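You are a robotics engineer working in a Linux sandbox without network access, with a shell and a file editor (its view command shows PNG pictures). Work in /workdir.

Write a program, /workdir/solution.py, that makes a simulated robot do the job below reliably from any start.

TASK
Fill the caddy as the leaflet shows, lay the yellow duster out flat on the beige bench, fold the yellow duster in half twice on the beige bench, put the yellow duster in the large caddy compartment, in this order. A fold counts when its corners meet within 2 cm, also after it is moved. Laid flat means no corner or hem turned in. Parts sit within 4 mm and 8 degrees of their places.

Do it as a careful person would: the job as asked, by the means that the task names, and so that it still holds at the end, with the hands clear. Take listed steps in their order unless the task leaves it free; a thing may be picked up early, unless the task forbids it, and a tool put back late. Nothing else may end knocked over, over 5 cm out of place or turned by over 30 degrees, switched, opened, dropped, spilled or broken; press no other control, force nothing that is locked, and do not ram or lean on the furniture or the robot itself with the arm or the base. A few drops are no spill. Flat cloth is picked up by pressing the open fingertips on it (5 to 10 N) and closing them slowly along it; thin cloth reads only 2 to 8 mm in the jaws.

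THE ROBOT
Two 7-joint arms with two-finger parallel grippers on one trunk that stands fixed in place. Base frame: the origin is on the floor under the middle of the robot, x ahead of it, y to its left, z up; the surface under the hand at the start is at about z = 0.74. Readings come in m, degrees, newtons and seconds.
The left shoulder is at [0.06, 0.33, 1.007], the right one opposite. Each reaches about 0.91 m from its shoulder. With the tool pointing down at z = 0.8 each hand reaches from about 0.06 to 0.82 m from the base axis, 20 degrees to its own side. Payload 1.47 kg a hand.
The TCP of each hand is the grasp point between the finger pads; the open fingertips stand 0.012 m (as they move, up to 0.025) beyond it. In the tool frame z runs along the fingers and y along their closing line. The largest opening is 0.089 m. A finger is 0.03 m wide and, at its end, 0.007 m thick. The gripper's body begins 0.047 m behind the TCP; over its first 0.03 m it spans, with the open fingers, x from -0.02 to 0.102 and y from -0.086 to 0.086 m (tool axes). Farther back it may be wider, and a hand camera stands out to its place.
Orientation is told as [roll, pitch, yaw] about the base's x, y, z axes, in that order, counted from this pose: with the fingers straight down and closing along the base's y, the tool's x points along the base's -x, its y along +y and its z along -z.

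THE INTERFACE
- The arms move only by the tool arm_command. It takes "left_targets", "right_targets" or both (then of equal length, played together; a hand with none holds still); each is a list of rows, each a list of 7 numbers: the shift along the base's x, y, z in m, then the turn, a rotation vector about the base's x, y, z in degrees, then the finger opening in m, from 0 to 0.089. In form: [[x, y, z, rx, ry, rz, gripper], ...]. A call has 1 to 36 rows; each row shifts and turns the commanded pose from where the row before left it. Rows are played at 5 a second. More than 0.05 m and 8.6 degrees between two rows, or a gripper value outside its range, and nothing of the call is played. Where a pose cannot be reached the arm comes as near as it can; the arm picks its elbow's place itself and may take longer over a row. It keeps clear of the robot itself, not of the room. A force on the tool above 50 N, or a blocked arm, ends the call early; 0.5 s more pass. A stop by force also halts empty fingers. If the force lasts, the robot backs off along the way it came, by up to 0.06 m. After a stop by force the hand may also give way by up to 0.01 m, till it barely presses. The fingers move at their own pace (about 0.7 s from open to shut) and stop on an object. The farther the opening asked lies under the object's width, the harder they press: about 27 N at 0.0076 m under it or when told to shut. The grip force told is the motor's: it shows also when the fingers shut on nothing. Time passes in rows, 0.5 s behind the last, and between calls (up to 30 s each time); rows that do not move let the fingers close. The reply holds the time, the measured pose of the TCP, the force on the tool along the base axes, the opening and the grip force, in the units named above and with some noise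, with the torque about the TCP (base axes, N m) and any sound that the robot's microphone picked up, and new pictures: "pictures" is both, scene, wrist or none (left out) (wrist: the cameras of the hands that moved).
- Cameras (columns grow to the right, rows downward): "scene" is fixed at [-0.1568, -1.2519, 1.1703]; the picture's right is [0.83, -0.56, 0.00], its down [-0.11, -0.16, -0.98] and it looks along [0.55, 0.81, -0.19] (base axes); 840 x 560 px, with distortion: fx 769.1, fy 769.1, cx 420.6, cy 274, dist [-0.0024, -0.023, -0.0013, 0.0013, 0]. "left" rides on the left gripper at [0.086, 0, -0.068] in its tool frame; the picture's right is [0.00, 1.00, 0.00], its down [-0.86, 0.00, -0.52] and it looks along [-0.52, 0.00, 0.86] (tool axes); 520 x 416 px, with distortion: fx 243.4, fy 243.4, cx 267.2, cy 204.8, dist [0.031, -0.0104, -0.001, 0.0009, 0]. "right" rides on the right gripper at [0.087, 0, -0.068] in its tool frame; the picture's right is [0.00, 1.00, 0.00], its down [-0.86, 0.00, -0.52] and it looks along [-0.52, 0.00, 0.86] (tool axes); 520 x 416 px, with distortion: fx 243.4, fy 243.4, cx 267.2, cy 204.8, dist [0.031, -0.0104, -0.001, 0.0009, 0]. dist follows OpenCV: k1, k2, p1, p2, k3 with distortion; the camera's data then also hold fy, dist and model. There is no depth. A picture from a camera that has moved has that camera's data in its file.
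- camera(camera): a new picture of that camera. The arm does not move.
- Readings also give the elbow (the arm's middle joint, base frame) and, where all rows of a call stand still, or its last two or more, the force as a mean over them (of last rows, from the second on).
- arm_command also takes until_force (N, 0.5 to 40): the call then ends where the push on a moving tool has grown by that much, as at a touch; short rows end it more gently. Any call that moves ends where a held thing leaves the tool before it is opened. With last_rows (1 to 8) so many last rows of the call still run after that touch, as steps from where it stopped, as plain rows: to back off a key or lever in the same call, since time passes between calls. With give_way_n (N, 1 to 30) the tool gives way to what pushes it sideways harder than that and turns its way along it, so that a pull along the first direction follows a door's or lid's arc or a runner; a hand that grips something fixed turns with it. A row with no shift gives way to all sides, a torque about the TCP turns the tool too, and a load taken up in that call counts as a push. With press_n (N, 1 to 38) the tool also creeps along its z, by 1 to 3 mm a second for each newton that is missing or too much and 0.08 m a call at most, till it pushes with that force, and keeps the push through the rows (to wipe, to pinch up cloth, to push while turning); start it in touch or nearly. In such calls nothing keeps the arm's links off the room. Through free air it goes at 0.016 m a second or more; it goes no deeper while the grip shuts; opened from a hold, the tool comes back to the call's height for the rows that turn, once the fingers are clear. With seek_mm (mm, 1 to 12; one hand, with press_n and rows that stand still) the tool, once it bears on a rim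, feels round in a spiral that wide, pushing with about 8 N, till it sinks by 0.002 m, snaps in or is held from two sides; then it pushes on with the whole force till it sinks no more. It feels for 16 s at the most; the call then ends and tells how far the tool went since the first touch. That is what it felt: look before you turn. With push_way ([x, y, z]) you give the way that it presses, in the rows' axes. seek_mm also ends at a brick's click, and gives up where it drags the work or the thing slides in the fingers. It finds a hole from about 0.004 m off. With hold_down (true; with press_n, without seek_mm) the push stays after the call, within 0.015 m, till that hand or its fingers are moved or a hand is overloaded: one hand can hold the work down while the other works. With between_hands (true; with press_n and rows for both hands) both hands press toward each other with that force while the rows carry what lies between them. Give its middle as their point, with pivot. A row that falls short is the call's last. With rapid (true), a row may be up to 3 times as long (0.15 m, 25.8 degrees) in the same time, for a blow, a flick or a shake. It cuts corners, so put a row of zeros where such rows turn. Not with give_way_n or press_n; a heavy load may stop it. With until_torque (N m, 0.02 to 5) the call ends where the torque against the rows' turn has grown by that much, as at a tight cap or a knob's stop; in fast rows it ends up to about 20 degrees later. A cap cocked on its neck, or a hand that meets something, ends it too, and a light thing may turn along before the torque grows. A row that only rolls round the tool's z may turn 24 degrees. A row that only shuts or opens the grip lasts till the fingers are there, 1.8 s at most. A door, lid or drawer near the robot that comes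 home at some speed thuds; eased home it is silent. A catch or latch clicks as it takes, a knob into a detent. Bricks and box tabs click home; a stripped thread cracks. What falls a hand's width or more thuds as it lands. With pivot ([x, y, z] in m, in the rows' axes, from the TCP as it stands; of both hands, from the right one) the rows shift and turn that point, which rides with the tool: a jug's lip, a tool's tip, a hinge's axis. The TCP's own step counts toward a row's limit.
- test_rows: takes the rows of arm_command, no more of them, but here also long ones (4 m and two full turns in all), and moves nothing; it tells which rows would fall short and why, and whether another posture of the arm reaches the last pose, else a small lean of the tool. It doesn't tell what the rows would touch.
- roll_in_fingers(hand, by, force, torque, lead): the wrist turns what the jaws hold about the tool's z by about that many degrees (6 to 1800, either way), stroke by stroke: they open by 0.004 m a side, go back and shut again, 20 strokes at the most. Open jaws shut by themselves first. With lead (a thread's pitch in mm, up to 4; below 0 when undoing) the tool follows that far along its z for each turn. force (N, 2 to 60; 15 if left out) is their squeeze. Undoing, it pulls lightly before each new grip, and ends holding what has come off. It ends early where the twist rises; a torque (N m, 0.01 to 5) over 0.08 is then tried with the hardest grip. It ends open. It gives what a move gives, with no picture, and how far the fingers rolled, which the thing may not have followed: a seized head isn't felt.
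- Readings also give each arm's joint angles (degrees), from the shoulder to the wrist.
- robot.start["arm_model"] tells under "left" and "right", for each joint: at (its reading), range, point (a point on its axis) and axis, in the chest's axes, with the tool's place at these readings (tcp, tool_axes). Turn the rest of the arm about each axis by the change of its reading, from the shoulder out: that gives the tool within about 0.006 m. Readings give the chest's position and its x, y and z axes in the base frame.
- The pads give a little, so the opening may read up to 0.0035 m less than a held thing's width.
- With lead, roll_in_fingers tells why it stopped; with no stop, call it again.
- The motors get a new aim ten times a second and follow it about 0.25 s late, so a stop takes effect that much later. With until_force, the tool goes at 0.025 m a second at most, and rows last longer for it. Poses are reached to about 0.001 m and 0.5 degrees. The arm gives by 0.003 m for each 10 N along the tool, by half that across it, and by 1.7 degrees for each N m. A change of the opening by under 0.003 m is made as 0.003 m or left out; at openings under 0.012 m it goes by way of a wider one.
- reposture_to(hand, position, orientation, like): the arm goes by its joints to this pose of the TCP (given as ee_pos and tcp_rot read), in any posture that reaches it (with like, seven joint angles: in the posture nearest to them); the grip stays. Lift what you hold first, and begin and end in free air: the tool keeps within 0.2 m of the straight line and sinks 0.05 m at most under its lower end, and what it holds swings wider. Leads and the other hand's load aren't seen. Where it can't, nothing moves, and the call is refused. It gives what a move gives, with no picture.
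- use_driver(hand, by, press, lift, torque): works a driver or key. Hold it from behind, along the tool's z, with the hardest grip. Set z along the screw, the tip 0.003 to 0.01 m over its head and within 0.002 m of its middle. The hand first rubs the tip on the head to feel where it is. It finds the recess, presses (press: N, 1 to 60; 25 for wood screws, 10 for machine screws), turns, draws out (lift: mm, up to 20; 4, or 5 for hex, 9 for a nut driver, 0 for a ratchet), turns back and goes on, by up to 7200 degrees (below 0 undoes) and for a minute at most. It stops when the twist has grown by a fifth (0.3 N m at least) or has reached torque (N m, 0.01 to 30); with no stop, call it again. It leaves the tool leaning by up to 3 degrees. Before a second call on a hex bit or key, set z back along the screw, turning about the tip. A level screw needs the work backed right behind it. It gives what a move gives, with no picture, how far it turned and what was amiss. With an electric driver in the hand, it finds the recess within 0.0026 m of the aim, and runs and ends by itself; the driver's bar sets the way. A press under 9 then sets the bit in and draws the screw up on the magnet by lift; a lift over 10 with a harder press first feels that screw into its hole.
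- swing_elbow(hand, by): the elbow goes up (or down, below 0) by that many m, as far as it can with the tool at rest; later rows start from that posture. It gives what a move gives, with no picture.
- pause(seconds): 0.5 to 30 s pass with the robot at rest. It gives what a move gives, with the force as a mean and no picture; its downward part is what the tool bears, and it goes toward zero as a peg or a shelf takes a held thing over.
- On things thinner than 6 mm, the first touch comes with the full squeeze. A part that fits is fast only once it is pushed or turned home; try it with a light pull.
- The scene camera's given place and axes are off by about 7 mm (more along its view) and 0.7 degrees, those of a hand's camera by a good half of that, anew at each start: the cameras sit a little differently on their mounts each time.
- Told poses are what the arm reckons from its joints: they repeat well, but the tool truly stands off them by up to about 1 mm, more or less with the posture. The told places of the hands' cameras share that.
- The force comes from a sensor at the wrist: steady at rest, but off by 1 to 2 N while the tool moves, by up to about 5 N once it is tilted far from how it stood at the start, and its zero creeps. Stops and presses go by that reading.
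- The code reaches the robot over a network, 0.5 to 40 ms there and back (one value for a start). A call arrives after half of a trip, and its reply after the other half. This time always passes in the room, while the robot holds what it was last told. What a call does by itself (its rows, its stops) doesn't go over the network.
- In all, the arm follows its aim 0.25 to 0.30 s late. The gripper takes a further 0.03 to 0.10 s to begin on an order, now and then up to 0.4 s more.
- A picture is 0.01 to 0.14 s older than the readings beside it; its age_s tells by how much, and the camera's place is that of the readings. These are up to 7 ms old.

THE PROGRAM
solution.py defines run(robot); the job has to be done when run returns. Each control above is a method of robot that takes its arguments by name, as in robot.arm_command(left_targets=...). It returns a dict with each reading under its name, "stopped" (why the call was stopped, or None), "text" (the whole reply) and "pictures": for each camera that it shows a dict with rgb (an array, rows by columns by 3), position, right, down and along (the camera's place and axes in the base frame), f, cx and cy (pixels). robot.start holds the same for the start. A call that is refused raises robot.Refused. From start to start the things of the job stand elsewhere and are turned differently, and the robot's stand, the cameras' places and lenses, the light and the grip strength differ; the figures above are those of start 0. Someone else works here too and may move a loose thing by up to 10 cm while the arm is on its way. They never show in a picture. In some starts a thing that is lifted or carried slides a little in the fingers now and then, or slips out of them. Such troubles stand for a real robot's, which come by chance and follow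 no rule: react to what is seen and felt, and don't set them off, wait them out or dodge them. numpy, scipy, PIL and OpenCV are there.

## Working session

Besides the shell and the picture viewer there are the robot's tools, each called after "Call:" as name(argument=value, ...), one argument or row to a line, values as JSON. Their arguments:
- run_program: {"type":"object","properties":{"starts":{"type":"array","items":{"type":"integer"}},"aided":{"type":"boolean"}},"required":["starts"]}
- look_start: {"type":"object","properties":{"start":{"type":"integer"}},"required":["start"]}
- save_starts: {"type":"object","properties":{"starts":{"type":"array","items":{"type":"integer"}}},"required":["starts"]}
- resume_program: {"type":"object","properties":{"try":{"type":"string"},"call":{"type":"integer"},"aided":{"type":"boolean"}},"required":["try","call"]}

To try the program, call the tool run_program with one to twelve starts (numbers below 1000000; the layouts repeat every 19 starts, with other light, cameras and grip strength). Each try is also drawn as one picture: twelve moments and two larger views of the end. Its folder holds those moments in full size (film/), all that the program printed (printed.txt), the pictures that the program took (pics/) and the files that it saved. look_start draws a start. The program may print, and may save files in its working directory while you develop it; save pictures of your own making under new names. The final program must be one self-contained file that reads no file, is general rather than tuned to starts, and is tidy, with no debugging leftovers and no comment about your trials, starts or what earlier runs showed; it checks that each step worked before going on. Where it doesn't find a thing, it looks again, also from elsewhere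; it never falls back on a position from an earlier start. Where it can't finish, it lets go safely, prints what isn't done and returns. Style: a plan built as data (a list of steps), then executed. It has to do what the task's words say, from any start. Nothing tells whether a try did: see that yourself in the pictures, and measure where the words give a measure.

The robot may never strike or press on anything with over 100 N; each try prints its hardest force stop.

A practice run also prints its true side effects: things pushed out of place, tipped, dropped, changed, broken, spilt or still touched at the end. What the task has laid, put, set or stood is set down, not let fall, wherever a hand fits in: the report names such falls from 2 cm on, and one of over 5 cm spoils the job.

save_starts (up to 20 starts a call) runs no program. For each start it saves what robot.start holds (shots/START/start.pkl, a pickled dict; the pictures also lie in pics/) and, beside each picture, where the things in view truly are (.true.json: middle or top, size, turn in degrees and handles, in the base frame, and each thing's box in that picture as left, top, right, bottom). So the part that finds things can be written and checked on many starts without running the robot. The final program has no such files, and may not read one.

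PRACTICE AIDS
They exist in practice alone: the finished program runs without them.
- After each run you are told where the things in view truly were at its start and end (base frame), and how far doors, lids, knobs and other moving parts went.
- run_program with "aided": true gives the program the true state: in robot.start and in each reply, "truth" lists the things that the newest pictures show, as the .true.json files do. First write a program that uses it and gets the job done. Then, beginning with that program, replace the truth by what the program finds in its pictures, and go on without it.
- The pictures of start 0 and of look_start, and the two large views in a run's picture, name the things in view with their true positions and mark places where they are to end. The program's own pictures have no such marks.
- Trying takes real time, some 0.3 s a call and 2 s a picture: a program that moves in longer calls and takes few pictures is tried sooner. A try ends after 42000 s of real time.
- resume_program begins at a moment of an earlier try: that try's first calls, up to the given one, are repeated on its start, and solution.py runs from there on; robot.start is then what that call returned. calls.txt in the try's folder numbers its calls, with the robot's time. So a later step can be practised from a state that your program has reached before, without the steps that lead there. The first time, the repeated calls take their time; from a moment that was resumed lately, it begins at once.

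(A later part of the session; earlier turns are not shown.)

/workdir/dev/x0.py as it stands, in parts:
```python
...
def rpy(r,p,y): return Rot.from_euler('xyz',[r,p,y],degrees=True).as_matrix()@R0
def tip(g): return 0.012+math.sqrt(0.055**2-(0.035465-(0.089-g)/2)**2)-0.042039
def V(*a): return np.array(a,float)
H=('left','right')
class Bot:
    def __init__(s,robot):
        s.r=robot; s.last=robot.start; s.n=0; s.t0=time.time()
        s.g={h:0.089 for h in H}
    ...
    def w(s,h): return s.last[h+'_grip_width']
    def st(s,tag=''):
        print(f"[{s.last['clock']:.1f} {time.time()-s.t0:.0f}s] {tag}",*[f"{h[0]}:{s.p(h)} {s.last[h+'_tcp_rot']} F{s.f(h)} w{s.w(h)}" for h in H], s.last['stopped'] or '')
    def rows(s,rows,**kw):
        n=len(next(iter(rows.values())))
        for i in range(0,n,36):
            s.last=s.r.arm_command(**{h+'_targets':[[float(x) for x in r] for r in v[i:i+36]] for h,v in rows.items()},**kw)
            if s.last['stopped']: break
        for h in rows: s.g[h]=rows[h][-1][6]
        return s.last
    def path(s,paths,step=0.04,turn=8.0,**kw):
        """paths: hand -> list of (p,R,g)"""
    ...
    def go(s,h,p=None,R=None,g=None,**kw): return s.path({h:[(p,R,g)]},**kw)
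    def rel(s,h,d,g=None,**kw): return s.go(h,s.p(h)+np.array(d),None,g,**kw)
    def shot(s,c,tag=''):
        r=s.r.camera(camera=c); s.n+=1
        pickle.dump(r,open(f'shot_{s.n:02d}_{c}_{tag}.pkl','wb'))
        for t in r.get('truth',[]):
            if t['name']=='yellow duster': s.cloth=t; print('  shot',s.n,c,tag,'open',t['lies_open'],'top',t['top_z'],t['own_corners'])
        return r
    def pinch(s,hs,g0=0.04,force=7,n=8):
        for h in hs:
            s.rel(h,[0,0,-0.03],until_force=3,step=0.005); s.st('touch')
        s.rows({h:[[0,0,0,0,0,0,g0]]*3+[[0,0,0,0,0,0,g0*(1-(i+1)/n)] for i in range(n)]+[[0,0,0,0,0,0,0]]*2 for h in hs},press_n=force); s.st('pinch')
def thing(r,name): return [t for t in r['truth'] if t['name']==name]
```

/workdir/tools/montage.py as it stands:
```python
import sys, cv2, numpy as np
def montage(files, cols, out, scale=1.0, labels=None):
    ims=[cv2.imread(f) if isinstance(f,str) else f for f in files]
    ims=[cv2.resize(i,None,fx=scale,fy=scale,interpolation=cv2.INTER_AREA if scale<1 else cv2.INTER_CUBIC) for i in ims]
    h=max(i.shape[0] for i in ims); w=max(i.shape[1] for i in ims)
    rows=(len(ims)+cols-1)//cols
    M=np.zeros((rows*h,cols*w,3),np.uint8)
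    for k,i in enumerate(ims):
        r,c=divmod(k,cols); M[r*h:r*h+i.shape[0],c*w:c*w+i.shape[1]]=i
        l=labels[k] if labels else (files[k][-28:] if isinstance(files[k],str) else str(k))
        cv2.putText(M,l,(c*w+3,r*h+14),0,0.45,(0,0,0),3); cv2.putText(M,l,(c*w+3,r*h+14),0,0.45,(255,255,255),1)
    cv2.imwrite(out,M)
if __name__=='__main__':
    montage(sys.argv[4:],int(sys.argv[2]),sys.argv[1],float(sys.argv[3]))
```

Call:
run_program(
  starts=[1],
  aided=true,
)

```text
start 1: the program ran to its end; ended at 28 s after 26 calls; force stops 0; side effects: none; picture: runs/003_start1/film.png
truly, at the start (base frame, m): caddy middle [0.52, 0.41, 0.765], turned -90.0 degrees; long divider middle [0.344, 0.41, 0.765], turned -90.0 degrees; short divider middle [0.379, 0.476, 0.765], turned -90.0 degrees; short divider middle [0.379, 0.344, 0.765], turned -90.0 degrees; glass spray bottle middle [0.267, 0.348, 0.816], turned -33.0 degrees; cream cleaner bottle middle [0.355, 0.6, 0.811], turned -24.0 degrees; pink sponge middle [0.293, 0.475, 0.77], turned -78.0 degrees; yellow duster middle [0.482, -0.068, 0.754], its own corners [[0.515, 0.018, 0.741], [0.594, -0.031, 0.745], [0.425, -0.22, 0.741], [0.361, 0.004, 0.741]], 40% lying open; beige bench top [0.53, -0.28, 0.74], turned -90.0 degrees; large caddy compartment top [0.52, 0.464, 0.743], turned -90.0 degrees; leaflet middle [0.734, 0.41, 0.873], turned -90.0 degrees
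truly, at the end (base frame, m): caddy middle [0.52, 0.41, 0.765], turned -90.0 degrees; cream cleaner bottle middle [0.355, 0.6, 0.811], turned -24.0 degrees; yellow duster middle [0.48, -0.069, 0.753], its own corners [[0.516, 0.022, 0.741], [0.596, -0.032, 0.745], [0.433, -0.23, 0.741], [0.363, 0.016, 0.741]], 44% lying open; beige bench top [0.53, -0.28, 0.74], turned -90.0 degrees; large caddy compartment top [0.52, 0.464, 0.743], turned -90.0 degrees
OVE right [ 0.4262 -0.1894  0.8668] [-0.0009 -0.0014 -0.0519] stopped in row 3 (left hand): the held thing left the tool; the commanded pose is now the measured one
[19.9 48s] lift l:[ 0.3794 -0.0131  0.814 ] [0.1, 0.0, -40.2] F[-0.1  0.  -0.1] w0.0 r:[ 0.4253 -0.1908  0.8149] [0.0, 0.1, 9.8] F[ 0.   0.2 -0.3] w0.0 stopped in row 3 (left hand): the held thing left the tool; the commanded pose is now the measured one
  shot 5 left  open 0.44 top 0.793 [[0.516, 0.022, 0.741], [0.596, -0.032, 0.745], [0.433, -0.23, 0.741], [0.363, 0.016, 0.741]]
  shot 6 right  open 0.44 top 0.793 [[0.516, 0.022, 0.741], [0.596, -0.032, 0.745], [0.433, -0.23, 0.741], [0.363, 0.016, 0.741]]
  shot 7 scene  open 0.44 top 0.793 [[0.516, 0.022, 0.741], [0.596, -0.032, 0.745], [0.433, -0.23, 0.741], [0.363, 0.016, 0.741]]
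[23.9 52s] lift l:[0.4997 0.019  1.1192] [0.2, 0.1, -40.3] F[ 0.2 -0.1 -0.2] w0.0 r:[ 0.5002 -0.1998  1.1189] [0.0, 0.2, 9.8] F[ 0.2  0.  -0.1] w0.0 
  shot 8 left  open 0.44 top 0.793 [[0.516, 0.022, 0.741], [0.596, -0.032, 0.745], [0.433, -0.23, 0.741], [0.363, 0.016, 0.741]]
  shot 9 right  open 0.44 top 0.793 [[0.516, 0.022, 0.741], [0.596, -0.032, 0.745], [0.433, -0.23, 0.741], [0.363, 0.016, 0.741]]
  shot 10 scene  open 0.44 top 0.793 [[0.516, 0.022, 0.741], [0.596, -0.032, 0.745], [0.433, -0.23, 0.741], [0.363, 0.016, 0.741]]
[24.7 54s] stretch l:[0.4996 0.0194 1.1195] [0.1, 0.0, -40.2] F[0.  0.  0.2] w0.0 r:[ 0.4997 -0.2093  1.1185] [0.0, 0.2, 9.8] F[-0.2  0.  -0.1] w0.0 
[25.5 55s] stretch l:[0.4995 0.0194 1.1194] [0.1, 0.0, -40.2] F[-0.1  0.1  0. ] w0.0 r:[ 0.4997 -0.2196  1.1183] [0.0, 0.2, 9.9] F[ 0.   0.  -0.2] w0.0 
[26.2 55s] stretch l:[0.4996 0.0195 1.1194] [0.1, 0.0, -40.2] F[-0.1  0.3  0.1] w0.0 r:[ 0.4997 -0.2296  1.1189] [0.0, 0.2, 9.8] F[-0.3  0.2  0. ] w0.0 
[27.0 56s] stretch l:[0.4997 0.0197 1.1195] [0.1, 0.0, -40.2] F[0.1 0.4 0.2] w0.0 r:[ 0.4997 -0.2394  1.1192] [0.0, 0.2, 9.9] F[-0.4  0.3  0.1] w0.0 
[27.7 56s] stretch l:[0.4997 0.0196 1.1195] [0.1, 0.0, -40.2] F[-0.2  0.2  0. ] w0.0 r:[ 0.4999 -0.2487  1.1191] [0.0, 0.2, 9.9] F[-0.1  0.2  0. ] w0.0 
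  shot 11 left  open 0.44 top 0.793 [[0.516, 0.022, 0.741], [0.596, -0.032, 0.745], [0.433, -0.23, 0.741], [0.363, 0.016, 0.741]]
  shot 12 right  open 0.44 top 0.793 [[0.516, 0.022, 0.741], [0.596, -0.032, 0.745], [0.433, -0.23, 0.741], [0.363, 0.016, 0.741]]
  shot 13 scene  open 0.44 top 0.793 [[0.516, 0.022, 0.741], [0.596, -0.032, 0.745], [0.433, -0.23, 0.741], [0.363, 0.016, 0.741]]
```

```bash
cd /workdir; cat > tools/last.sh <<'E'
#!/bin/bash
ls -d /workdir/runs/*/ | sort | tail -${1:-1}
E
chmod +x tools/last.sh
cat > tools/shots.py <<'E'
import sys,glob,pickle,cv2,os
sys.path.insert(0,'/workdir/tools')
from montage import montage
run=sys.argv[1]
if run=='last': run=sorted(glob.glob('/workdir/runs/*/'))[-1]
else: run=sorted(glob.glob(f'/workdir/runs/{run}*/'))[-1]
cols=int(sys.argv[2]); sc=float(sys.argv[3])
fs=sorted(glob.glob(run+'/shot_*.pkl'))
if len(sys.argv)>4:
    idx=eval('['+sys.argv[4]+']'); fs=[f for f in fs if int(os.path.basename(f).split('_')[1]) in idx]
ims=[];labs=[]
for f in fs:
    r=pickle.load(open(f,'rb'))
    for c,p in r['pictures'].items():
        i=p['rgb'][:,:,::-1].copy()
        if c=='scene': i=cv2.resize(i,(624,416),interpolation=cv2.INTER_AREA)[:,52:572]
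        ims.append(i); labs.append(os.path.basename(f)[5:-4])
montage(ims,cols,'/workdir/viz/m.png',sc,labs)
E
head -c 3000 runs/003_start1/printed.txt; python3 tools/shots.py last 3 1 1,2,3,4,5,6
```

```text
[5.7 4s]  l:[ 0.3795 -0.0131  0.7897] [0.2, 0.0, -40.0] F[-0.1  0.5  0. ] w0.0405 r:[ 0.4251 -0.1902  0.7906] [-0.1, 0.3, 9.8] F[-0.1  0.2  0.2] w0.04 
  shot 1 left  open 0.4 top 0.792 [[0.515, 0.018, 0.741], [0.594, -0.031, 0.745], [0.425, -0.22, 0.741], [0.361, 0.004, 0.741]]
  shot 2 right  open 0.4 top 0.792 [[0.515, 0.018, 0.741], [0.594, -0.031, 0.745], [0.425, -0.22, 0.741], [0.361, 0.004, 0.741]]
[7.6 9s] touch l:[ 0.3799 -0.0136  0.7663] [0.1, -0.2, -40.1] F[-0.3 -0.3  1.3] w0.0405 r:[ 0.4251 -0.1903  0.7911] [-0.1, 0.2, 9.7] F[0.1 0.  0.2] w0.04 stopped in row 6 (left hand): the force on the tool changed by as much as was asked; the commanded pose now lies on the row's line, as far along as the tool got
[9.5 13s] touch l:[ 0.3797 -0.0135  0.7664] [0.1, -0.1, -40.0] F[0.1 0.  0.5] w0.0405 r:[ 0.4253 -0.1895  0.7661] [-0.1, 0.2, 9.7] F[0.5 0.3 1.2] w0.04 stopped in row 6 (right hand): the force on the tool changed by as much as was asked; the commanded pose now lies on the row's line, as far along as the tool got
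[18.9 44s] pinch l:[ 0.3816 -0.0139  0.7665] [0.1, -0.2, -40.2] F[-0.4  0.6  6.6] w0.0 r:[ 0.4262 -0.1894  0.7668] [0.0, 0.0, 9.8] F[-0.6 -0.4  6.9] w0.0041 
clock: 18.9
left_ee_pos: [0.3816, -0.0139, 0.7665]
left_tcp_rot: [0.1, -0.2, -40.2]
left_wrist_force: [-0.4, 0.6, 6.6]
left_mean force: [-0.32, 0.44, 6.95]
left_torque: [0.03, -0.05, -0.01]
left_grip_width: 0.0
left_grip_force: 17.0
left_joint angles: [-74.5, -38.4, 120.5, 125.1, 49.3, 44.6, 152.7]
left_elbow: [0.0488, 0.1219, 1.2199]
right_ee_pos: [0.4262, -0.1894, 0.7668]
right_tcp_rot: [0.0, 0.0, 9.8]
right_wrist_force: [-0.6, -0.4, 6.9]
right_mean force: [-0.45, -0.24, 6.96]
right_torque: [-0.04, 0.01, 0.0]
right_grip_width: 0.0041
right_grip_force: 2.3
right_joint angles: [30.6, 9.2, -9.2, 145.2, 3.4, 25.9, -171.4]
right_elbow: [0.1479, -0.287, 1.2881]
left joints allow a turn about the tool's z of: [360.0, -30.0]
right joints allow a turn about the tool's z of: [360.0, -10.0]
chest position: [-0.0004, -0.0, 1.0069]
chest axes: [[1.0, 0.0, 0.0002], [0.0, 1.0, -0.0001], [-0.0002, 0.0001, 1.0]]
  shot 3 left  open 0.41 top 0.793 [[0.516, 0.022, 0.741], [0.596, -0.032, 0.745], [0.429, -0.21, 0.741], [0.359, 0.003, 0.741]]
  shot 4 right  open 0.41 top 0.793 [[0.516, 0.022, 0.741], [0.596, -0.032, 0.745], [0.429, -0.21, 0.741], [0.359, 0.003, 0.741]]
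MOVE left [ 0.3816 -0.0139  0.8665] [-0.0022  0.0008 -0.0525] stopped in row 3 (left hand): the held thing left the tool; the commanded pose is now the measured one
MOVE right [ 0.4262 -0.1894  0.8668] [-0.0009 -0.0014 -0.0519] stopped in row 3 (left hand): the held thing left the tool; the commanded pose is now the measured one
[19.9 48s] lift l:[ 0.3794 -0.0131  0.814 ] [0.1, 0.0, -40.2] F[-0.1  0.  -0.1] w0.0 r:[ 0.4253 -0.1908  0.8149] [0.0, 0.1, 9.8] F[ 0.   0.2 -0.3] w0.0 stopped in row 3 (left hand): the held thing left the tool; the commanded pose is now the measured one
  shot 5 left  open 0.44 top 0.793 [[0.516, 0.02
```

View /workdir/viz/m.png

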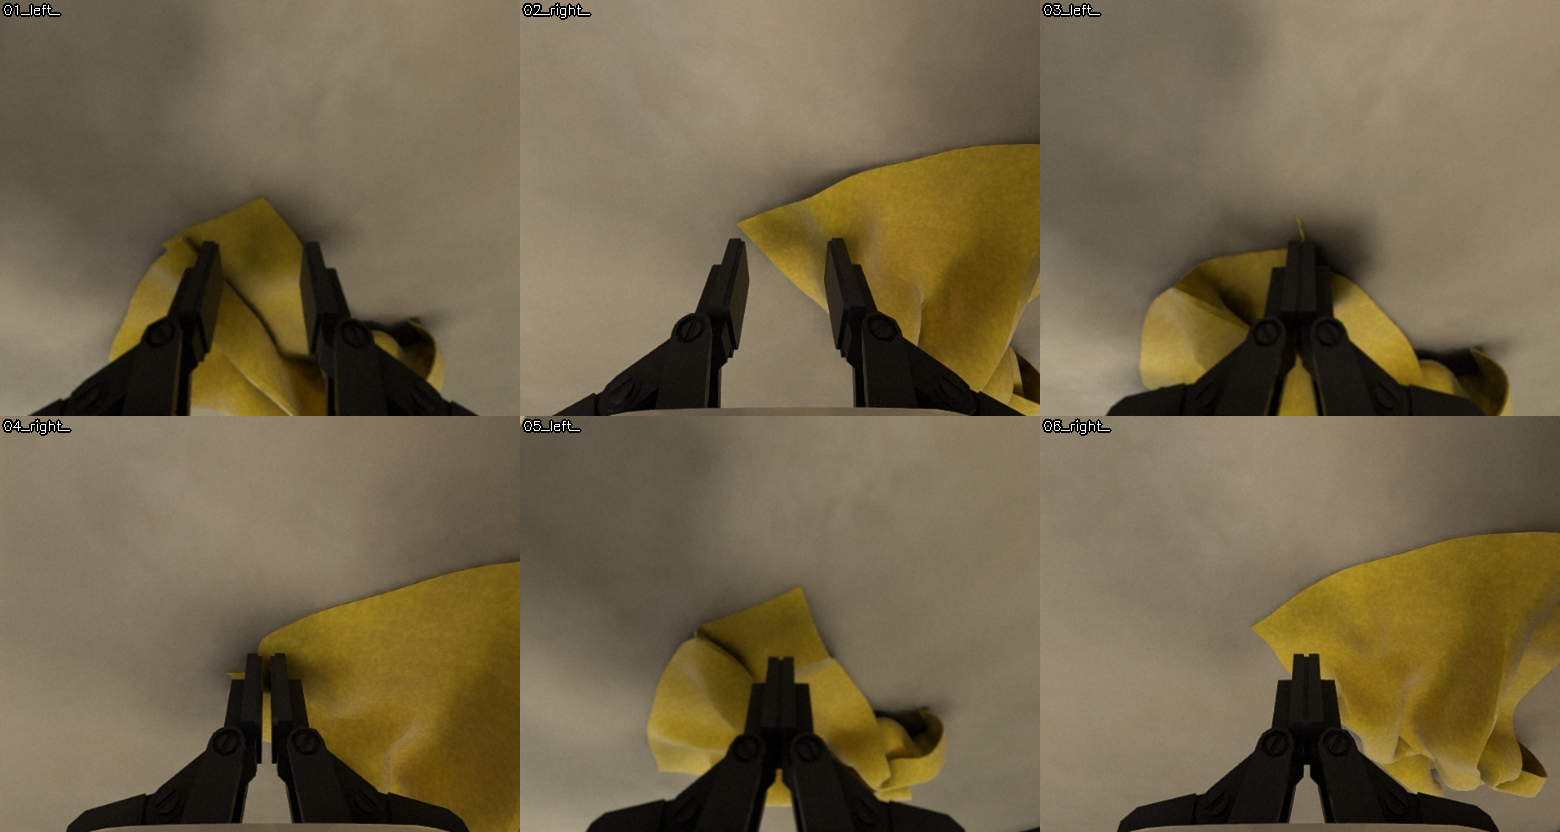

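```bash
cd /workdir; cat > dev/e.py <<'E'
def run(robot):
    b=Bot(robot)
    b.path({'left':[([0.40,0.25,1.05],rpy(0,0,0))],'right':[([0.45,-0.22,1.0],rpy(0,0,0))]})
    h='right'
    for g0,seq,F in [(0.06,[0.05,0.04,0.03,0.02,0.0,0,0],7),(0.04,[0.03,0.02,0.0,0,0],7),(0.04,[0,0,0],7),(0.03,[0.02,0.0,0,0],10),(0.06,[0,0,0],6)]:
        b.go(h,[0.42,-0.15,0.95],rpy(0,0,10),g0); b.shot(h)
        C=np.array(b.cloth['own_corners'])
        u=C[3]-C[2]; u[2]=0; u/=np.linalg.norm(u)
        p=C[2]+u*(0.018+g0/2)+V(0.005,0,0)
        b.go(h,[p[0],p[1],0.78],rpy(0,0,10),g0)
        b.rel(h,[0,0,-0.03],until_force=3,step=0.005); b.st('touch')
        b.rows({h:[[0,0,0,0,0,0,g] for g in [g0,g0]+seq]},press_n=F); b.st(f'pinch {g0} {seq}'); print(b.last[h+'_grip_force'])
        b.shot(h,'p')
        b.rel(h,[0,0,0.003]); b.st('up'); print(b.last[h+'_grip_force'])
        b.rel(h,[0,0,0.05],step=0.01); b.st('lift'); print(b.last[h+'_grip_force'])
        b.shot(h,'l')
        b.go(h,[p[0],p[1],0.772]); b.go(h,g=g0); b.rel(h,[0,0,0.05])
E
cat dev/x0.py dev/e.py > solution.py
```

```text
(no output)
```

Call:
run_program(
  starts=[1],
  aided=true,
)

```text
start 1: the program ran to its end; ended at 80 s after 61 calls; force stops 0; side effects: none; picture: runs/004_start1/film.png
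truly, at the start (base frame, m): caddy middle [0.52, 0.41, 0.765], turned -90.0 degrees; long divider middle [0.344, 0.41, 0.765], turned -90.0 degrees; short divider middle [0.379, 0.476, 0.765], turned -90.0 degrees; short divider middle [0.379, 0.344, 0.765], turned -90.0 degrees; glass spray bottle middle [0.267, 0.348, 0.816], turned -33.0 degrees; cream cleaner bottle middle [0.355, 0.6, 0.811], turned -24.0 degrees; pink sponge middle [0.293, 0.475, 0.77], turned -78.0 degrees; yellow duster middle [0.482, -0.068, 0.754], its own corners [[0.515, 0.018, 0.741], [0.594, -0.031, 0.745], [0.425, -0.22, 0.741], [0.361, 0.004, 0.741]], 40% lying open; beige bench top [0.53, -0.28, 0.74], turned -90.0 degrees; large caddy compartment top [0.52, 0.464, 0.743], turned -90.0 degrees; leaflet middle [0.734, 0.41, 0.873], turned -90.0 degrees
truly, at the end (base frame, m): caddy middle [0.52, 0.41, 0.765], turned -90.0 degrees; long divider middle [0.344, 0.41, 0.765], turned -90.0 degrees; short divider middle [0.379, 0.476, 0.765], turned -90.0 degrees; short divider middle [0.379, 0.344, 0.765], turned -90.0 degrees; glass spray bottle middle [0.267, 0.348, 0.816], turned -33.0 degrees; cream cleaner bottle middle [0.355, 0.6, 0.811], turned -24.0 degrees; pink sponge middle [0.293, 0.475, 0.77], turned -78.0 degrees; yellow duster middle [0.48, -0.124, 0.751], its own corners [[0.505, 0.025, 0.741], [0.596, -0.077, 0.741], [0.441, -0.294, 0.741], [0.322, -0.071, 0.741]], 54% lying open; beige bench top [0.53, -0.28, 0.74], turned -90.0 degrees; large caddy compartment top [0.52, 0.464, 0.743], turned -90.0 degrees; leaflet middle [0.734, 0.41, 0.873], turned -90.0 degrees
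0.741], [0.595, -0.05, 0.741], [0.422, -0.229, 0.774], [0.337, -0.03, 0.741]]
  shot 10 right  open 0.5 top 0.79 [[0.513, 0.019, 0.741], [0.595, -0.05, 0.741], [0.435, -0.262, 0.741], [0.337, -0.025, 0.741]]
[58.6 126s] touch l:[0.3995 0.25   1.05  ] [-0.1, 0.0, 0.1] F[ 0.1 -0.3  0. ] w0.0888 r:[ 0.4279 -0.231   0.7671] [0.2, -0.1, 10.1] F[-0.1  0.   1.4] w0.0295 stopped in row 5 (right hand): the force on the tool changed by as much as was asked; the commanded pose now lies on the row's line, as far along as the tool got
[61.4 132s] pinch 0.03 [0.02, 0.0, 0, 0] l:[0.3994 0.2501 1.05  ] [-0.1, 0.0, 0.1] F[ 0.2 -0.1 -0.1] w0.0888 r:[ 0.4298 -0.2295  0.7661] [0.0, -0.1, 9.9] F[-1.1  0.3  9.8] w0.0 
17.1
  shot 11 right p open 0.5 top 0.792 [[0.513, 0.019, 0.741], [0.595, -0.053, 0.741], [0.446, -0.283, 0.752], [0.335, -0.036, 0.741]]
[62.1 134s] up l:[0.3995 0.25   1.05  ] [-0.1, 0.0, 0.1] F[ 0.1 -0.2  0.2] w0.0888 r:[ 0.4291 -0.2298  0.7662] [0.1, -0.4, 9.9] F[0.7 0.6 3.9] w0.0 
17.3
[63.7 137s] lift l:[0.3995 0.25   1.05  ] [-0.1, 0.0, 0.1] F[-0.1 -0.1  0.1] w0.0888 r:[ 0.4281 -0.2309  0.8146] [0.0, -0.2, 9.9] F[-0.4  0.  -0.1] w0.0 
17.4
  shot 12 right l open 0.53 top 0.791 [[0.512, 0.019, 0.741], [0.595, -0.053, 0.741], [0.451, -0.293, 0.741], [0.335, -0.034, 0.741]]
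  shot 13 right  open 0.54 top 0.791 [[0.512, 0.019, 0.741], [0.595, -0.053, 0.741], [0.456, -0.295, 0.741], [0.335, -0.034, 0.741]]
[71.6 146s] touch l:[0.3995 0.25   1.05  ] [-0.1, 0.0, 0.1] F[-0.1 -0.1  0. ] w0.0888 r:[ 0.4419 -0.2522  0.7633] [0.0, 0.0, 9.9] F[0.1 0.4 1.2] w0.0601 stopped in row 5 (right hand): the force on the tool changed by as much as was asked; the commanded pose now lies on the row's line, as far along as the tool got
[75.0 154s] pinch 0.06 [0, 0, 0] l:[0.3994 0.2501 1.05  ] [-0.1, 0.0, 0.1] F[0.2 0.1 0.1] w0.0888 r:[ 0.4428 -0.2509  0.7671] [-0.2, -0.3, 10.3] F[-0.5  0.2  7.1] w0.0028 
21.2
  shot 14 right p open 0.5 top 0.791 [[0.508, 0.021, 0.741], [0.594, -0.073, 0.741], [0.452, -0.264, 0.741], [0.328, -0.064, 0.741]]
[75.8 157s] up l:[0.3995 0.25   1.05  ] [-0.1, 0.0, 0.1] F[ 0.3 -0.1 -0.1] w0.0888 r:[ 0.4416 -0.2511  0.7676] [-0.2, -0.1, 10.2] F[0.7 0.1 1. ] w0.0028 
20.9
[77.4 162s] lift l:[0.3996 0.25   1.0499] [-0.1, 0.0, 0.1] F[ 0.1 -0.1 -0.1] w0.0888 r:[ 0.4421 -0.2514  0.8184] [0.0, 0.2, 10.2] F[0.2 0.2 0.1] w0.0028 
20.6
  shot 15 right l open 0.5 top 0.811 [[0.507, 0.022, 0.741], [0.593, -0.075, 0.741], [0.449, -0.267, 0.785], [0.324, -0.085, 0.741]]
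```

```bash
cd /workdir; cat $(tools/last.sh)/printed.txt | sed 's/l:\[.*r:/r:/' | cut -c1-170; python3 tools/shots.py last 5 0.7 2,5,8,11,14,3,6,9,12,15
```

```text
  shot 1 right  open 0.4 top 0.792 [[0.515, 0.018, 0.741], [0.594, -0.031, 0.745], [0.425, -0.22, 0.741], [0.361, 0.004, 0.741]]
[6.5 7s] touch r:[ 0.4171 -0.1739  0.763 ] [0.0, -0.2, 9.9] F[0.  0.2 1.5] w0.0601 stopped in row 5 (right hand): the force on the tool changed by as much as was asked; t
[14.8 29s] pinch 0.06 [0.05, 0.04, 0.03, 0.02, 0.0, 0, 0] r:[ 0.4183 -0.1735  0.7665] [-0.1, -0.3, 9.8] F[-1.7 -0.9  9.1] w0.0028 
5.9
  shot 2 right p open 0.4 top 0.792 [[0.515, 0.018, 0.741], [0.595, -0.032, 0.745], [0.421, -0.197, 0.741], [0.359, 0.004, 0.741]]
MOVE right [ 0.4183 -0.1735  0.7695] [-0.0008 -0.0002 -0.003 ] None
[15.6 32s] up r:[ 0.4175 -0.1737  0.7665] [-0.2, -0.3, 9.8] F[0.5 0.3 2.4] w0.0028 
5.4
[17.2 36s] lift r:[ 0.4165 -0.1739  0.8156] [-0.2, -0.2, 9.8] F[-0.1  0.1  0. ] w0.0028 
6.0
  shot 3 right l open 0.4 top 0.81 [[0.515, 0.018, 0.741], [0.596, -0.032, 0.745], [0.404, -0.197, 0.757], [0.357, 0.002, 0.741]]
  shot 4 right  open 0.44 top 0.791 [[0.515, 0.018, 0.741], [0.596, -0.032, 0.745], [0.428, -0.235, 0.741], [0.353, -0.001, 0.741]]
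[24.8 49s] touch r:[ 0.423  -0.1982  0.7661] [-0.2, -0.2, 9.8] F[-0.2  0.4  1. ] w0.04 stopped in row 5 (right hand): the force on the tool changed by as much as was aske
[31.9 69s] pinch 0.04 [0.03, 0.02, 0.0, 0, 0] r:[ 0.4238 -0.1982  0.7664] [-0.3, -0.2, 9.7] F[0.8 0.1 6.3] w0.0028 
5.4
  shot 5 right p open 0.44 top 0.789 [[0.515, 0.018, 0.741], [0.596, -0.036, 0.741], [0.428, -0.216, 0.741], [0.352, -0.001, 0.741]]
[32.7 72s] up r:[ 0.4228 -0.1987  0.7668] [-0.2, -0.3, 9.8] F[0.1 0.1 1.2] w0.0028 
5.3
[34.3 76s] lift r:[ 0.4219 -0.1987  0.8164] [-0.2, -0.2, 9.7] F[-0.2  0.2 -0.2] w0.0028 
5.2
  shot 6 right l open 0.44 top 0.811 [[0.515, 0.018, 0.741], [0.595, -0.037, 0.743], [0.411, -0.215, 0.756], [0.347, -0.009, 0.741]]
  shot 7 right  open 0.48 top 0.787 [[0.515, 0.018, 0.741], [0.595, -0.037, 0.743], [0.432, -0.249, 0.741], [0.348, -0.006, 0.741]]
[41.7 88s] touch r:[ 0.4251 -0.2132  0.7662] [-0.3, -0.1, 10.2] F[-0.1  0.   1.3] w0.04 stopped in row 5 (right hand): the force on the tool changed by as much as was ask
[48.1 106s] pinch 0.04 [0, 0, 0] r:[ 0.4264 -0.2126  0.7663] [-0.2, -0.1, 10.1] F[-0.3 -1.5  6.4] w0.0036 
2.1
  shot 8 right p open 0.46 top 0.791 [[0.513, 0.018, 0.741], [0.595, -0.043, 0.741], [0.431, -0.228, 0.741], [0.345, -0.013, 0.741]]
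MOVE right [ 0.4264 -0.2126  0.7693] [-0.0011 -0.0006 -0.003 ] None
[49.4 110s] up r:[ 0.4253 -0.2132  0.7663] [-0.2, 0.0, 10.2] F[0.5 0.1 2.6] w0.0024 
21.1
[50.9 114s] lift r:[ 0.4245 -0.2133  0.816 ] [-0.2, 0.1, 10.2] F[-0.2  0.1 -0.2] w0.0024 
20.7
  shot 9 right l open 0.46 top 0.813 [[0.513, 0.018, 0.741], [0.595, -0.05, 0.741], [0.422, -0.229, 0.774], [0.337, -0.03, 0.741]]
  shot 10 right  open 0.5 top 0.79 [[0.513, 0.019, 0.741], [0.595, -0.05, 0.741], [0.435, -0.262, 0.741], [0.337, -0.025, 0.741]]
[58.6 126s] touch r:[ 0.4279 -0.231   0.7671] [0.2, -0.1, 10.1] F[-0.1  0.   1.4] w0.0295 stopped in row 5 (right hand): the force on the tool changed by as much as was a
[61.4 132s] pinch 0.03 [0.02, 0.0, 0, 0] r:[ 0.4298 -0.2295  0.7661] [0.0, -0.1, 9.9] F[-1.1  0.3  9.8] w0.0 
17.1
  shot 11 right p open 0.5 top 0.792 [[0.513, 0.019, 0.741], [0.595, -0.053, 0.741], [0.446, -0.283, 0.752], [0.335, -0.036, 0.741]]
[62.1 134s] up r:[ 0.4291 -0.2298  0.7662] [0.1, -0.4, 9.9] F[0.7 0.6 3.9] w0.0 
17.3
[63.7 137s] lift r:[ 0.4281 -0.2309  0.8146] [0.0, -0.2, 9.9] F[-0.4  0.  -0.1] w0.0 
17.4
  shot 12 right l open 0.53 top 0.791 [[0.512, 0.019, 0.741], [0.595, -0.053, 0.741], [0.451, -0.293, 0.741], [0.335, -0.034, 0.741]]
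  shot 13 right  open 0.54 top 0.791 [[0.512, 0.019, 0.741], [0.595, -0.053, 0.741], [0.456, -0.295, 0.741], [0.335, -0.034, 0.741]]
[71.6 146s] touch r:[ 0.4419 -0.2522  0.7633] [0.0, 0.0, 9.9] F[0.1 0.4 1.2] w0.0601 stopped in row 5 (right hand): the force on the tool changed by as much as was asked;
[75.0 154s] pinch 0.06 [0, 0, 0] r:[ 0.4428 -0.2509  0.7671] [-0.2, -0.3, 10.3] F[-0.5  0.2  7.1] w0.0028 
21.2
  shot 14 right p open 0.5 top 0.791 [[0.508, 0.021, 0.741], [0.594, -0.073, 0.741], [0.452, -0.264, 0.741], [0.328, -0.064, 0.741]]
[75.8 157s] up r:[ 0.4416 -0.2511  0.7676] [-0.2, -0.1, 10.2] F[0.7 0.1 1. ] w0.0028 
20.9
[77.4 162s] lift r:[ 0.4421 -0.2514  0.8184] [0.0, 0.2, 10.2] F[0.2 0.2 0.1] w0.0028 
20.6
  shot 15 right l open 0.5 top 0.811 [[0.507, 0.022, 0.741], [0.593, -0.075, 0.741], [0.449, -0.267, 0.785], [0.324, -0.085, 0.741]]
```

View /workdir/viz/m.png

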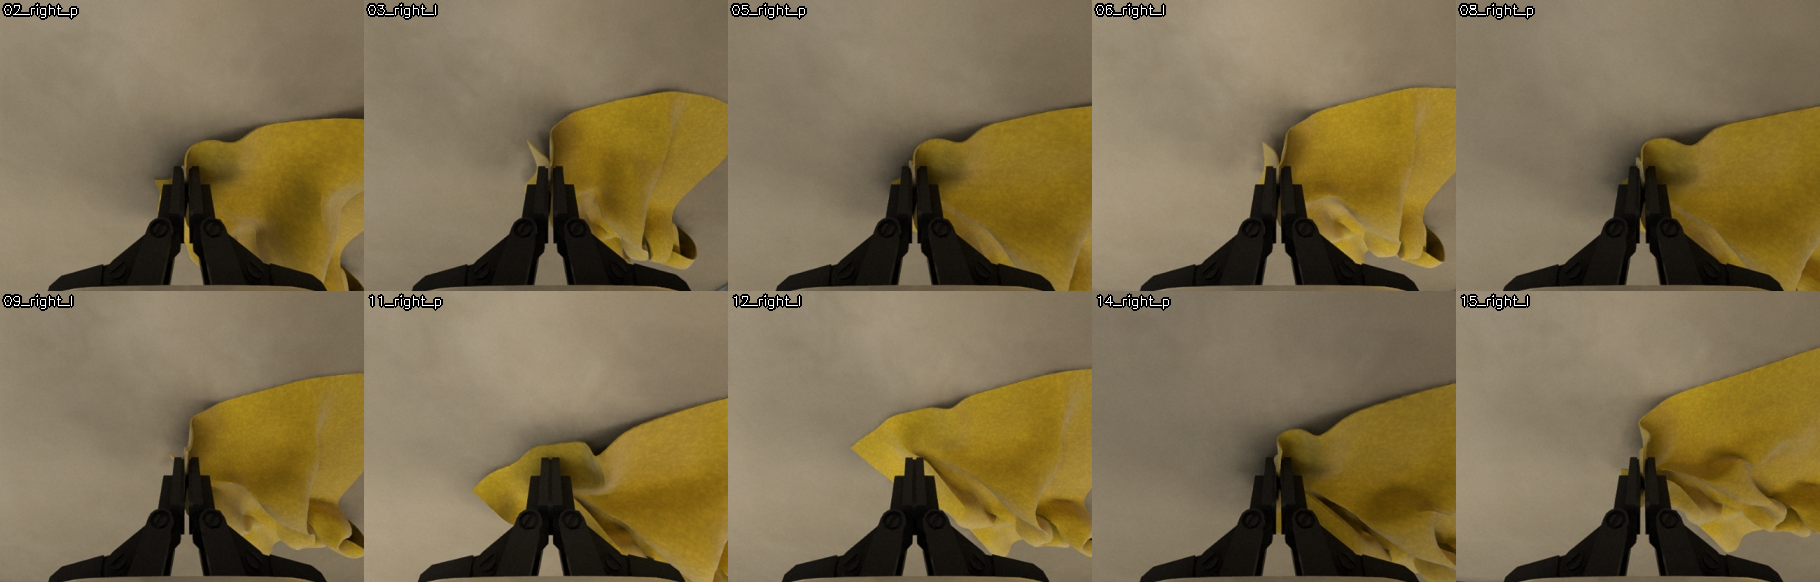

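```bash
cd /workdir; python3 - <<'E'
s=open('dev/x0.py').read()
s=s.replace("H=('left','right')","""H=('left','right')
_log=open('log.txt','w')
def print(*a): _log.write(' '.join(str(x) for x in a)+'\\n'); _log.flush()""")
s=s.replace("""def st(s,tag=''):
        print(f"[{s.last['clock']:.1f} {time.time()-s.t0:.0f}s] {tag}",*[f"{h[0]}:{s.p(h)} {s.last[h+'_tcp_rot']} F{s.f(h)} w{s.w(h)}" for h in H], s.last['stopped'] or '')""",
"""def st(s,tag='',hs=H):
        print(f"[{s.last['clock']:.1f} {time.time()-s.t0:.0f}s] {tag}",*[f"{h[0]}:{s.p(h)} F{s.f(h)} w{s.w(h)} g{s.last[h+'_grip_force']}" for h in hs], (s.last['stopped'] or '')[:60])""")
i=s.index("    def pinch"); j=s.index("def thing")
s=s[:i]+'''    def pinch(s,hs,force=7):
        s.path({h:[(V(*s.p(h)[:2],0.7445+tip(s.g[h])),)] for h in hs})
        s.rows({h:[[0,0,0,0,0,0,s.g[h]]]*3+[[0,0,0,0,0,0,0]]*3 for h in hs},press_n=force); s.st('pinch',hs)
'''+s[j:]
open('dev/x0.py','w').write(s)
E
cat > dev/e.py <<'E'
def run(robot):
    b=Bot(robot)
    C=np.array(thing(robot.start,'yellow duster')[0]['own_corners'])
    b.path({'left':[([0.40,0.25,1.05],rpy(0,0,0))],'right':[([0.45,-0.22,1.0],rpy(0,0,0))]})
    b.path({'left':[([0.40,0.04,1.0],rpy(0,0,0))]})
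    pr=C[2]+V(0.0,0.035,0); pl=C[3]+V(0.018,-0.035,0)
    b.path({'left':[([pl[0],pl[1],0.79],rpy(0,0,0),0.05)],'right':[([pr[0],pr[1]-0.0,0.79],rpy(0,0,0),0.05)]}); b.st()
    b.pinch(H)
    b.shot('left'); b.shot('right')
    b.path({h:[(b.p(h)+V(0,0,0.1),)] for h in H},step=0.02); b.st('lift')
    b.path({'left':[([0.55,0.0,1.10],)],'right':[([0.55,-0.18,1.10],)]},step=0.02); b.st('lift')
    b.shot('left'); b.shot('right'); b.shot('scene')
    for i in range(14):
        b.rel('right',[0,-0.008,0]); b.st('stretch')
        if b.f('right')[1]-b.f('left')[1]>2.0: break
    b.shot('left'); b.shot('right'); b.shot('scene')
    yl,yr=b.p('left')[1],b.p('right')[1]
    b.path({'left':[([x,yl,z],) for x,z in [(0.63,1.08),(0.60,1.0),(0.45,0.86),(0.36,0.79),(0.32,0.772)]],'right':[([x,yr,z],) for x,z in [(0.63,1.08),(0.60,1.0),(0.45,0.86),(0.36,0.79),(0.32,0.772)]]},step=0.02); b.st('laid')
    b.shot('left'); b.shot('right'); b.shot('scene')
    b.path({h:[(None,None,0.05),(b.p(h)+V(0,0,0.05),None,0.05)] for h in H}); b.st('released')
    b.path({'left':[([0.40,0.2,1.05],)],'right':[([0.5,-0.12,1.05],rpy(0,28,0),0.089)]})
    b.shot('right'); b.shot('scene')
E
cat dev/x0.py dev/e.py > solution.py
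```

```text
(no output)
```

Call:
run_program(
  starts=[1],
  aided=true,
)

```text
start 1: the program ran to its end; ended at 29 s after 37 calls; force stops 0; side effects: none; picture: runs/005_start1/film.png
truly, at the start (base frame, m): caddy middle [0.52, 0.41, 0.765], turned -90.0 degrees; long divider middle [0.344, 0.41, 0.765], turned -90.0 degrees; short divider middle [0.379, 0.476, 0.765], turned -90.0 degrees; short divider middle [0.379, 0.344, 0.765], turned -90.0 degrees; glass spray bottle middle [0.267, 0.348, 0.816], turned -33.0 degrees; cream cleaner bottle middle [0.355, 0.6, 0.811], turned -24.0 degrees; pink sponge middle [0.293, 0.475, 0.77], turned -78.0 degrees; yellow duster middle [0.482, -0.068, 0.754], its own corners [[0.515, 0.018, 0.741], [0.594, -0.031, 0.745], [0.425, -0.22, 0.741], [0.361, 0.004, 0.741]], 40% lying open; beige bench top [0.53, -0.28, 0.74], turned -90.0 degrees; large caddy compartment top [0.52, 0.464, 0.743], turned -90.0 degrees; leaflet middle [0.734, 0.41, 0.873], turned -90.0 degrees
truly, at the end (base frame, m): caddy middle [0.52, 0.41, 0.765], turned -90.0 degrees; long divider middle [0.344, 0.41, 0.765], turned -90.0 degrees; short divider middle [0.379, 0.476, 0.765], turned -90.0 degrees; short divider middle [0.379, 0.344, 0.765], turned -90.0 degrees; glass spray bottle middle [0.267, 0.348, 0.816], turned -33.0 degrees; cream cleaner bottle middle [0.355, 0.6, 0.811], turned -24.0 degrees; pink sponge middle [0.293, 0.475, 0.77], turned -78.0 degrees; yellow duster middle [0.482, -0.068, 0.754], its own corners [[0.515, 0.018, 0.741], [0.594, -0.031, 0.745], [0.425, -0.22, 0.741], [0.361, 0.004, 0.741]], 40% lying open; beige bench top [0.53, -0.28, 0.74], turned -90.0 degrees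; leaflet middle [0.734, 0.41, 0.873], turned -90.0 degrees
```

```bash
cd /workdir; cat $(tools/last.sh)/log.txt | cut -c1-190; python3 tools/shots.py last 5 0.7 
```

```text
MOVE left [ 0.379 -0.031  0.79 ] [0.0067 0.0254 0.076 ] None
MOVE right [ 0.425 -0.185  0.79 ] [ 0.0084 -0.0114  0.071 ] None
[5.3 3s]  l:[ 0.3857 -0.0056  0.866 ] F[ 0.3 -0.1  0.2] w0.05 g0.2 r:[ 0.4334 -0.1964  0.861 ] F[-0.1  0.3  0.1] w0.05 g0.0 
MOVE left [ 0.3857 -0.0056  0.7671] [0.0001 0.0003 0.0988] None
MOVE right [ 0.4334 -0.1964  0.7671] [-0.0005 -0.0001  0.0619] None
[8.2 5s] pinch l:[ 0.3849 -0.0059  0.8514] F[0.  0.  0.1] w0.0 g16.5 r:[ 0.4333 -0.1967  0.8138] F[-0.3  0.1 -0.1] w0.0 g17.0 
  shot 1 left  open 0.4 top 0.792 [[0.515, 0.018, 0.741], [0.594, -0.031, 0.745], [0.425, -0.22, 0.741], [0.361, 0.004, 0.741]]
  shot 2 right  open 0.4 top 0.792 [[0.515, 0.018, 0.741], [0.594, -0.031, 0.745], [0.425, -0.22, 0.741], [0.361, 0.004, 0.741]]
[9.8 7s] lift l:[ 0.3862 -0.0053  0.9528] F[-0.2  0.1 -0.2] w0.0 g16.4 r:[ 0.4329 -0.1974  0.914 ] F[ 0.1 -0.1  0. ] w0.0 g17.2 
MOVE left [0.55 0.   1.1 ] [-0.0616 -0.0013 -0.0559] None
MOVE right [ 0.55 -0.18  1.1 ] [-0.0383 -0.0058 -0.0622] None
[11.9 8s] lift l:[ 0.4884 -0.0013  1.0441] F[-0.1  0.1  0.1] w0.0 g15.9 r:[ 0.5117 -0.1858  1.0378] F[-0.2  0.2 -0.3] w0.0 g16.8 
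  shot 3 left  open 0.4 top 0.792 [[0.515, 0.018, 0.741], [0.594, -0.031, 0.745], [0.425, -0.22, 0.741], [0.361, 0.004, 0.741]]
  shot 4 right  open 0.4 top 0.792 [[0.515, 0.018, 0.741], [0.594, -0.031, 0.745], [0.425, -0.22, 0.741], [0.361, 0.004, 0.741]]
  shot 5 scene  open 0.4 top 0.792 [[0.515, 0.018, 0.741], [0.594, -0.031, 0.745], [0.425, -0.22, 0.741], [0.361, 0.004, 0.741]]
[12.7 10s] stretch l:[ 0.4882 -0.0012  1.0441] F[ 0.   0.1 -0.2] w0.0 g16.7 r:[ 0.5114 -0.1943  1.0374] F[0.1 0.1 0.1] w0.0 g16.9 
[13.5 11s] stretch l:[ 0.4882 -0.0013  1.0441] F[-0.3  0.1 -0.2] w0.0 g17.0 r:[ 0.5122 -0.2016  1.0377] F[0.  0.1 0.1] w0.0 g16.6 
[14.2 11s] stretch l:[ 0.4881 -0.0013  1.0441] F[-0.1  0.   0.1] w0.0 g16.9 r:[ 0.5118 -0.2097  1.0377] F[ 0.2  0.  -0.1] w0.0 g16.9 
[15.0 12s] stretch l:[ 0.4882 -0.0013  1.0441] F[ 0.   0.1 -0.1] w0.0 g16.7 r:[ 0.5114 -0.2178  1.0377] F[-0.3  0.4  0.1] w0.0 g16.8 
[15.7 12s] stretch l:[ 0.4881 -0.0013  1.0441] F[-0.3  0.  -0.3] w0.0 g16.5 r:[ 0.5122 -0.226   1.0376] F[-0.2  0.4  0.2] w0.0 g16.7 
[16.5 13s] stretch l:[ 0.4882 -0.0012  1.0441] F[-0.1  0.1 -0.1] w0.0 g16.5 r:[ 0.5117 -0.2339  1.0372] F[-0.1  0.3  0.2] w0.0 g17.3 
[17.2 13s] stretch l:[ 0.4882 -0.0013  1.0441] F[ 0.   0.1 -0.2] w0.0 g16.6 r:[ 0.5116 -0.2419  1.0375] F[-0.1  0.   0.1] w0.0 g16.6 
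[18.0 14s] stretch l:[ 0.4882 -0.0013  1.0441] F[ 0.   0.  -0.2] w0.0 g16.6 r:[ 0.5123 -0.2495  1.0375] F[-0.2  0.2  0.3] w0.0 g16.4 
[18.7 14s] stretch l:[ 0.4881 -0.0013  1.0441] F[-0.4  0.  -0.3] w0.0 g16.5 r:[ 0.5118 -0.258   1.0377] F[ 0.   0.1 -0.1] w0.0 g17.1 
[19.5 15s] stretch l:[ 0.4881 -0.0013  1.0441] F[-0.1  0.  -0.3] w0.0 g16.4 r:[ 0.5115 -0.2659  1.0379] F[-0.1  0.1 -0.2] w0.0 g16.7 
[20.2 15s] stretch l:[ 0.4882 -0.0013  1.0441] F[-0.2 -0.1 -0.3] w0.0 g16.1 r:[ 0.512  -0.2737  1.0377] F[-0.2  0.1 -0.1] w0.0 g16.9 
[21.0 16s] stretch l:[ 0.4882 -0.0013  1.0441] F[ 0.  -0.1 -0.1] w0.0 g16.7 r:[ 0.5116 -0.2815  1.0374] F[0.  0.2 0. ] w0.0 g16.2 
[21.7 16s] stretch l:[ 0.4882 -0.0013  1.0441] F[-0.3 -0.1 -0.1] w0.0 g16.9 r:[ 0.5121 -0.2896  1.0376] F[ 0.1  0.2 -0.1] w0.0 g16.7 
[22.5 17s] stretch l:[ 0.4882 -0.0013  1.0441] F[-0.1  0.  -0.1] w0.0 g16.6 r:[ 0.5119 -0.2976  1.0374] F[-0.1  0.1 -0.1] w0.0 g16.6 
  shot 6 left  open 0.4 top 0.792 [[0.515, 0.018, 0.741], [0.594, -0.031, 0.745], [0.425, -0.22, 0.741], [0.361, 0.004, 0.741]]
  shot 7 right  open 0.4 top 0.792 [[0.515, 0.018, 0.741], [0.594, -0.031, 0.745], [0.425, -0.22, 0.741], [0.361, 0.004, 0.741]]
  shot 8 scene  open 0.4 top 0.792 [[0.515, 0.018, 0.741], [0.594, -0.031, 0.745], [0.425, -0.22, 0.741], [0.361, 0.004, 0.741]]
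MOVE left [ 0.32   -0.0013  0.772 ] [ 0.1704 -0.0003  0.272 ] None
MOVE right [ 0.32   -0.2976  0.772 ] [0.2068 0.0003 0.2709] None
[24.8 20s] laid l:[ 0.4904 -0.0016  1.044 ] F[-0.1 -0.1  0.2] w0.0 g16.8 r:[ 0.5268 -0.2973  1.0429] F[ 0.  -0.1  0. ] w0.0 g16.6 
  shot 9 left  open 0.4 top 0.792 [[0.515, 0.018, 0.741], [0.594, -0.031, 0.745], [0.425, -0.22, 0.741], [0.361, 0.004, 0.741]]
  shot 10 right  open 0.4 top 0.792 [[0.515, 0.018, 0.741], [0.594, -0.031, 0.745], [0.425, -0.22, 0.741], [0.361, 0.004, 0.741]]
  shot 11 scene  open 0.4 top 0.792 [[0.515, 0.018, 0.741], [0.594, -0.031, 0.745], [0.425, -0.22, 0.741], [0.361, 0.004, 0.741]]
MOVE left [ 0.4904 -0.0016  1.094 ] [ 0.0003  0.0002 -0.045 ] None
MOVE right [ 0.5268 -0.2973  1.0929] [ 0.     -0.0006 -0.0246] None
[26.4 22s] released l:[ 0.4907 -0.0014  1.049 ] F[0.2 0.  0. ] w0.05 g0.0 r:[ 0.5268 -0.2979  1.0683] F[ 0.   0.1 -0.3] w0.0504 g0.1 
  shot 12 right  open 0.4 top 0.792 [[0.515, 0.018, 0.741], [0.594, -0.031, 0.745], [0.425, -0.22, 0.741], [0.361, 0.004, 0.741]]
  shot 13 scene  open 0.4 top 0.792 [[0.515, 0.018, 0.741], [0.594, -0.031, 0.745], [0.425, -0.22, 0.741], [0.361, 0.004, 0.741]]
```

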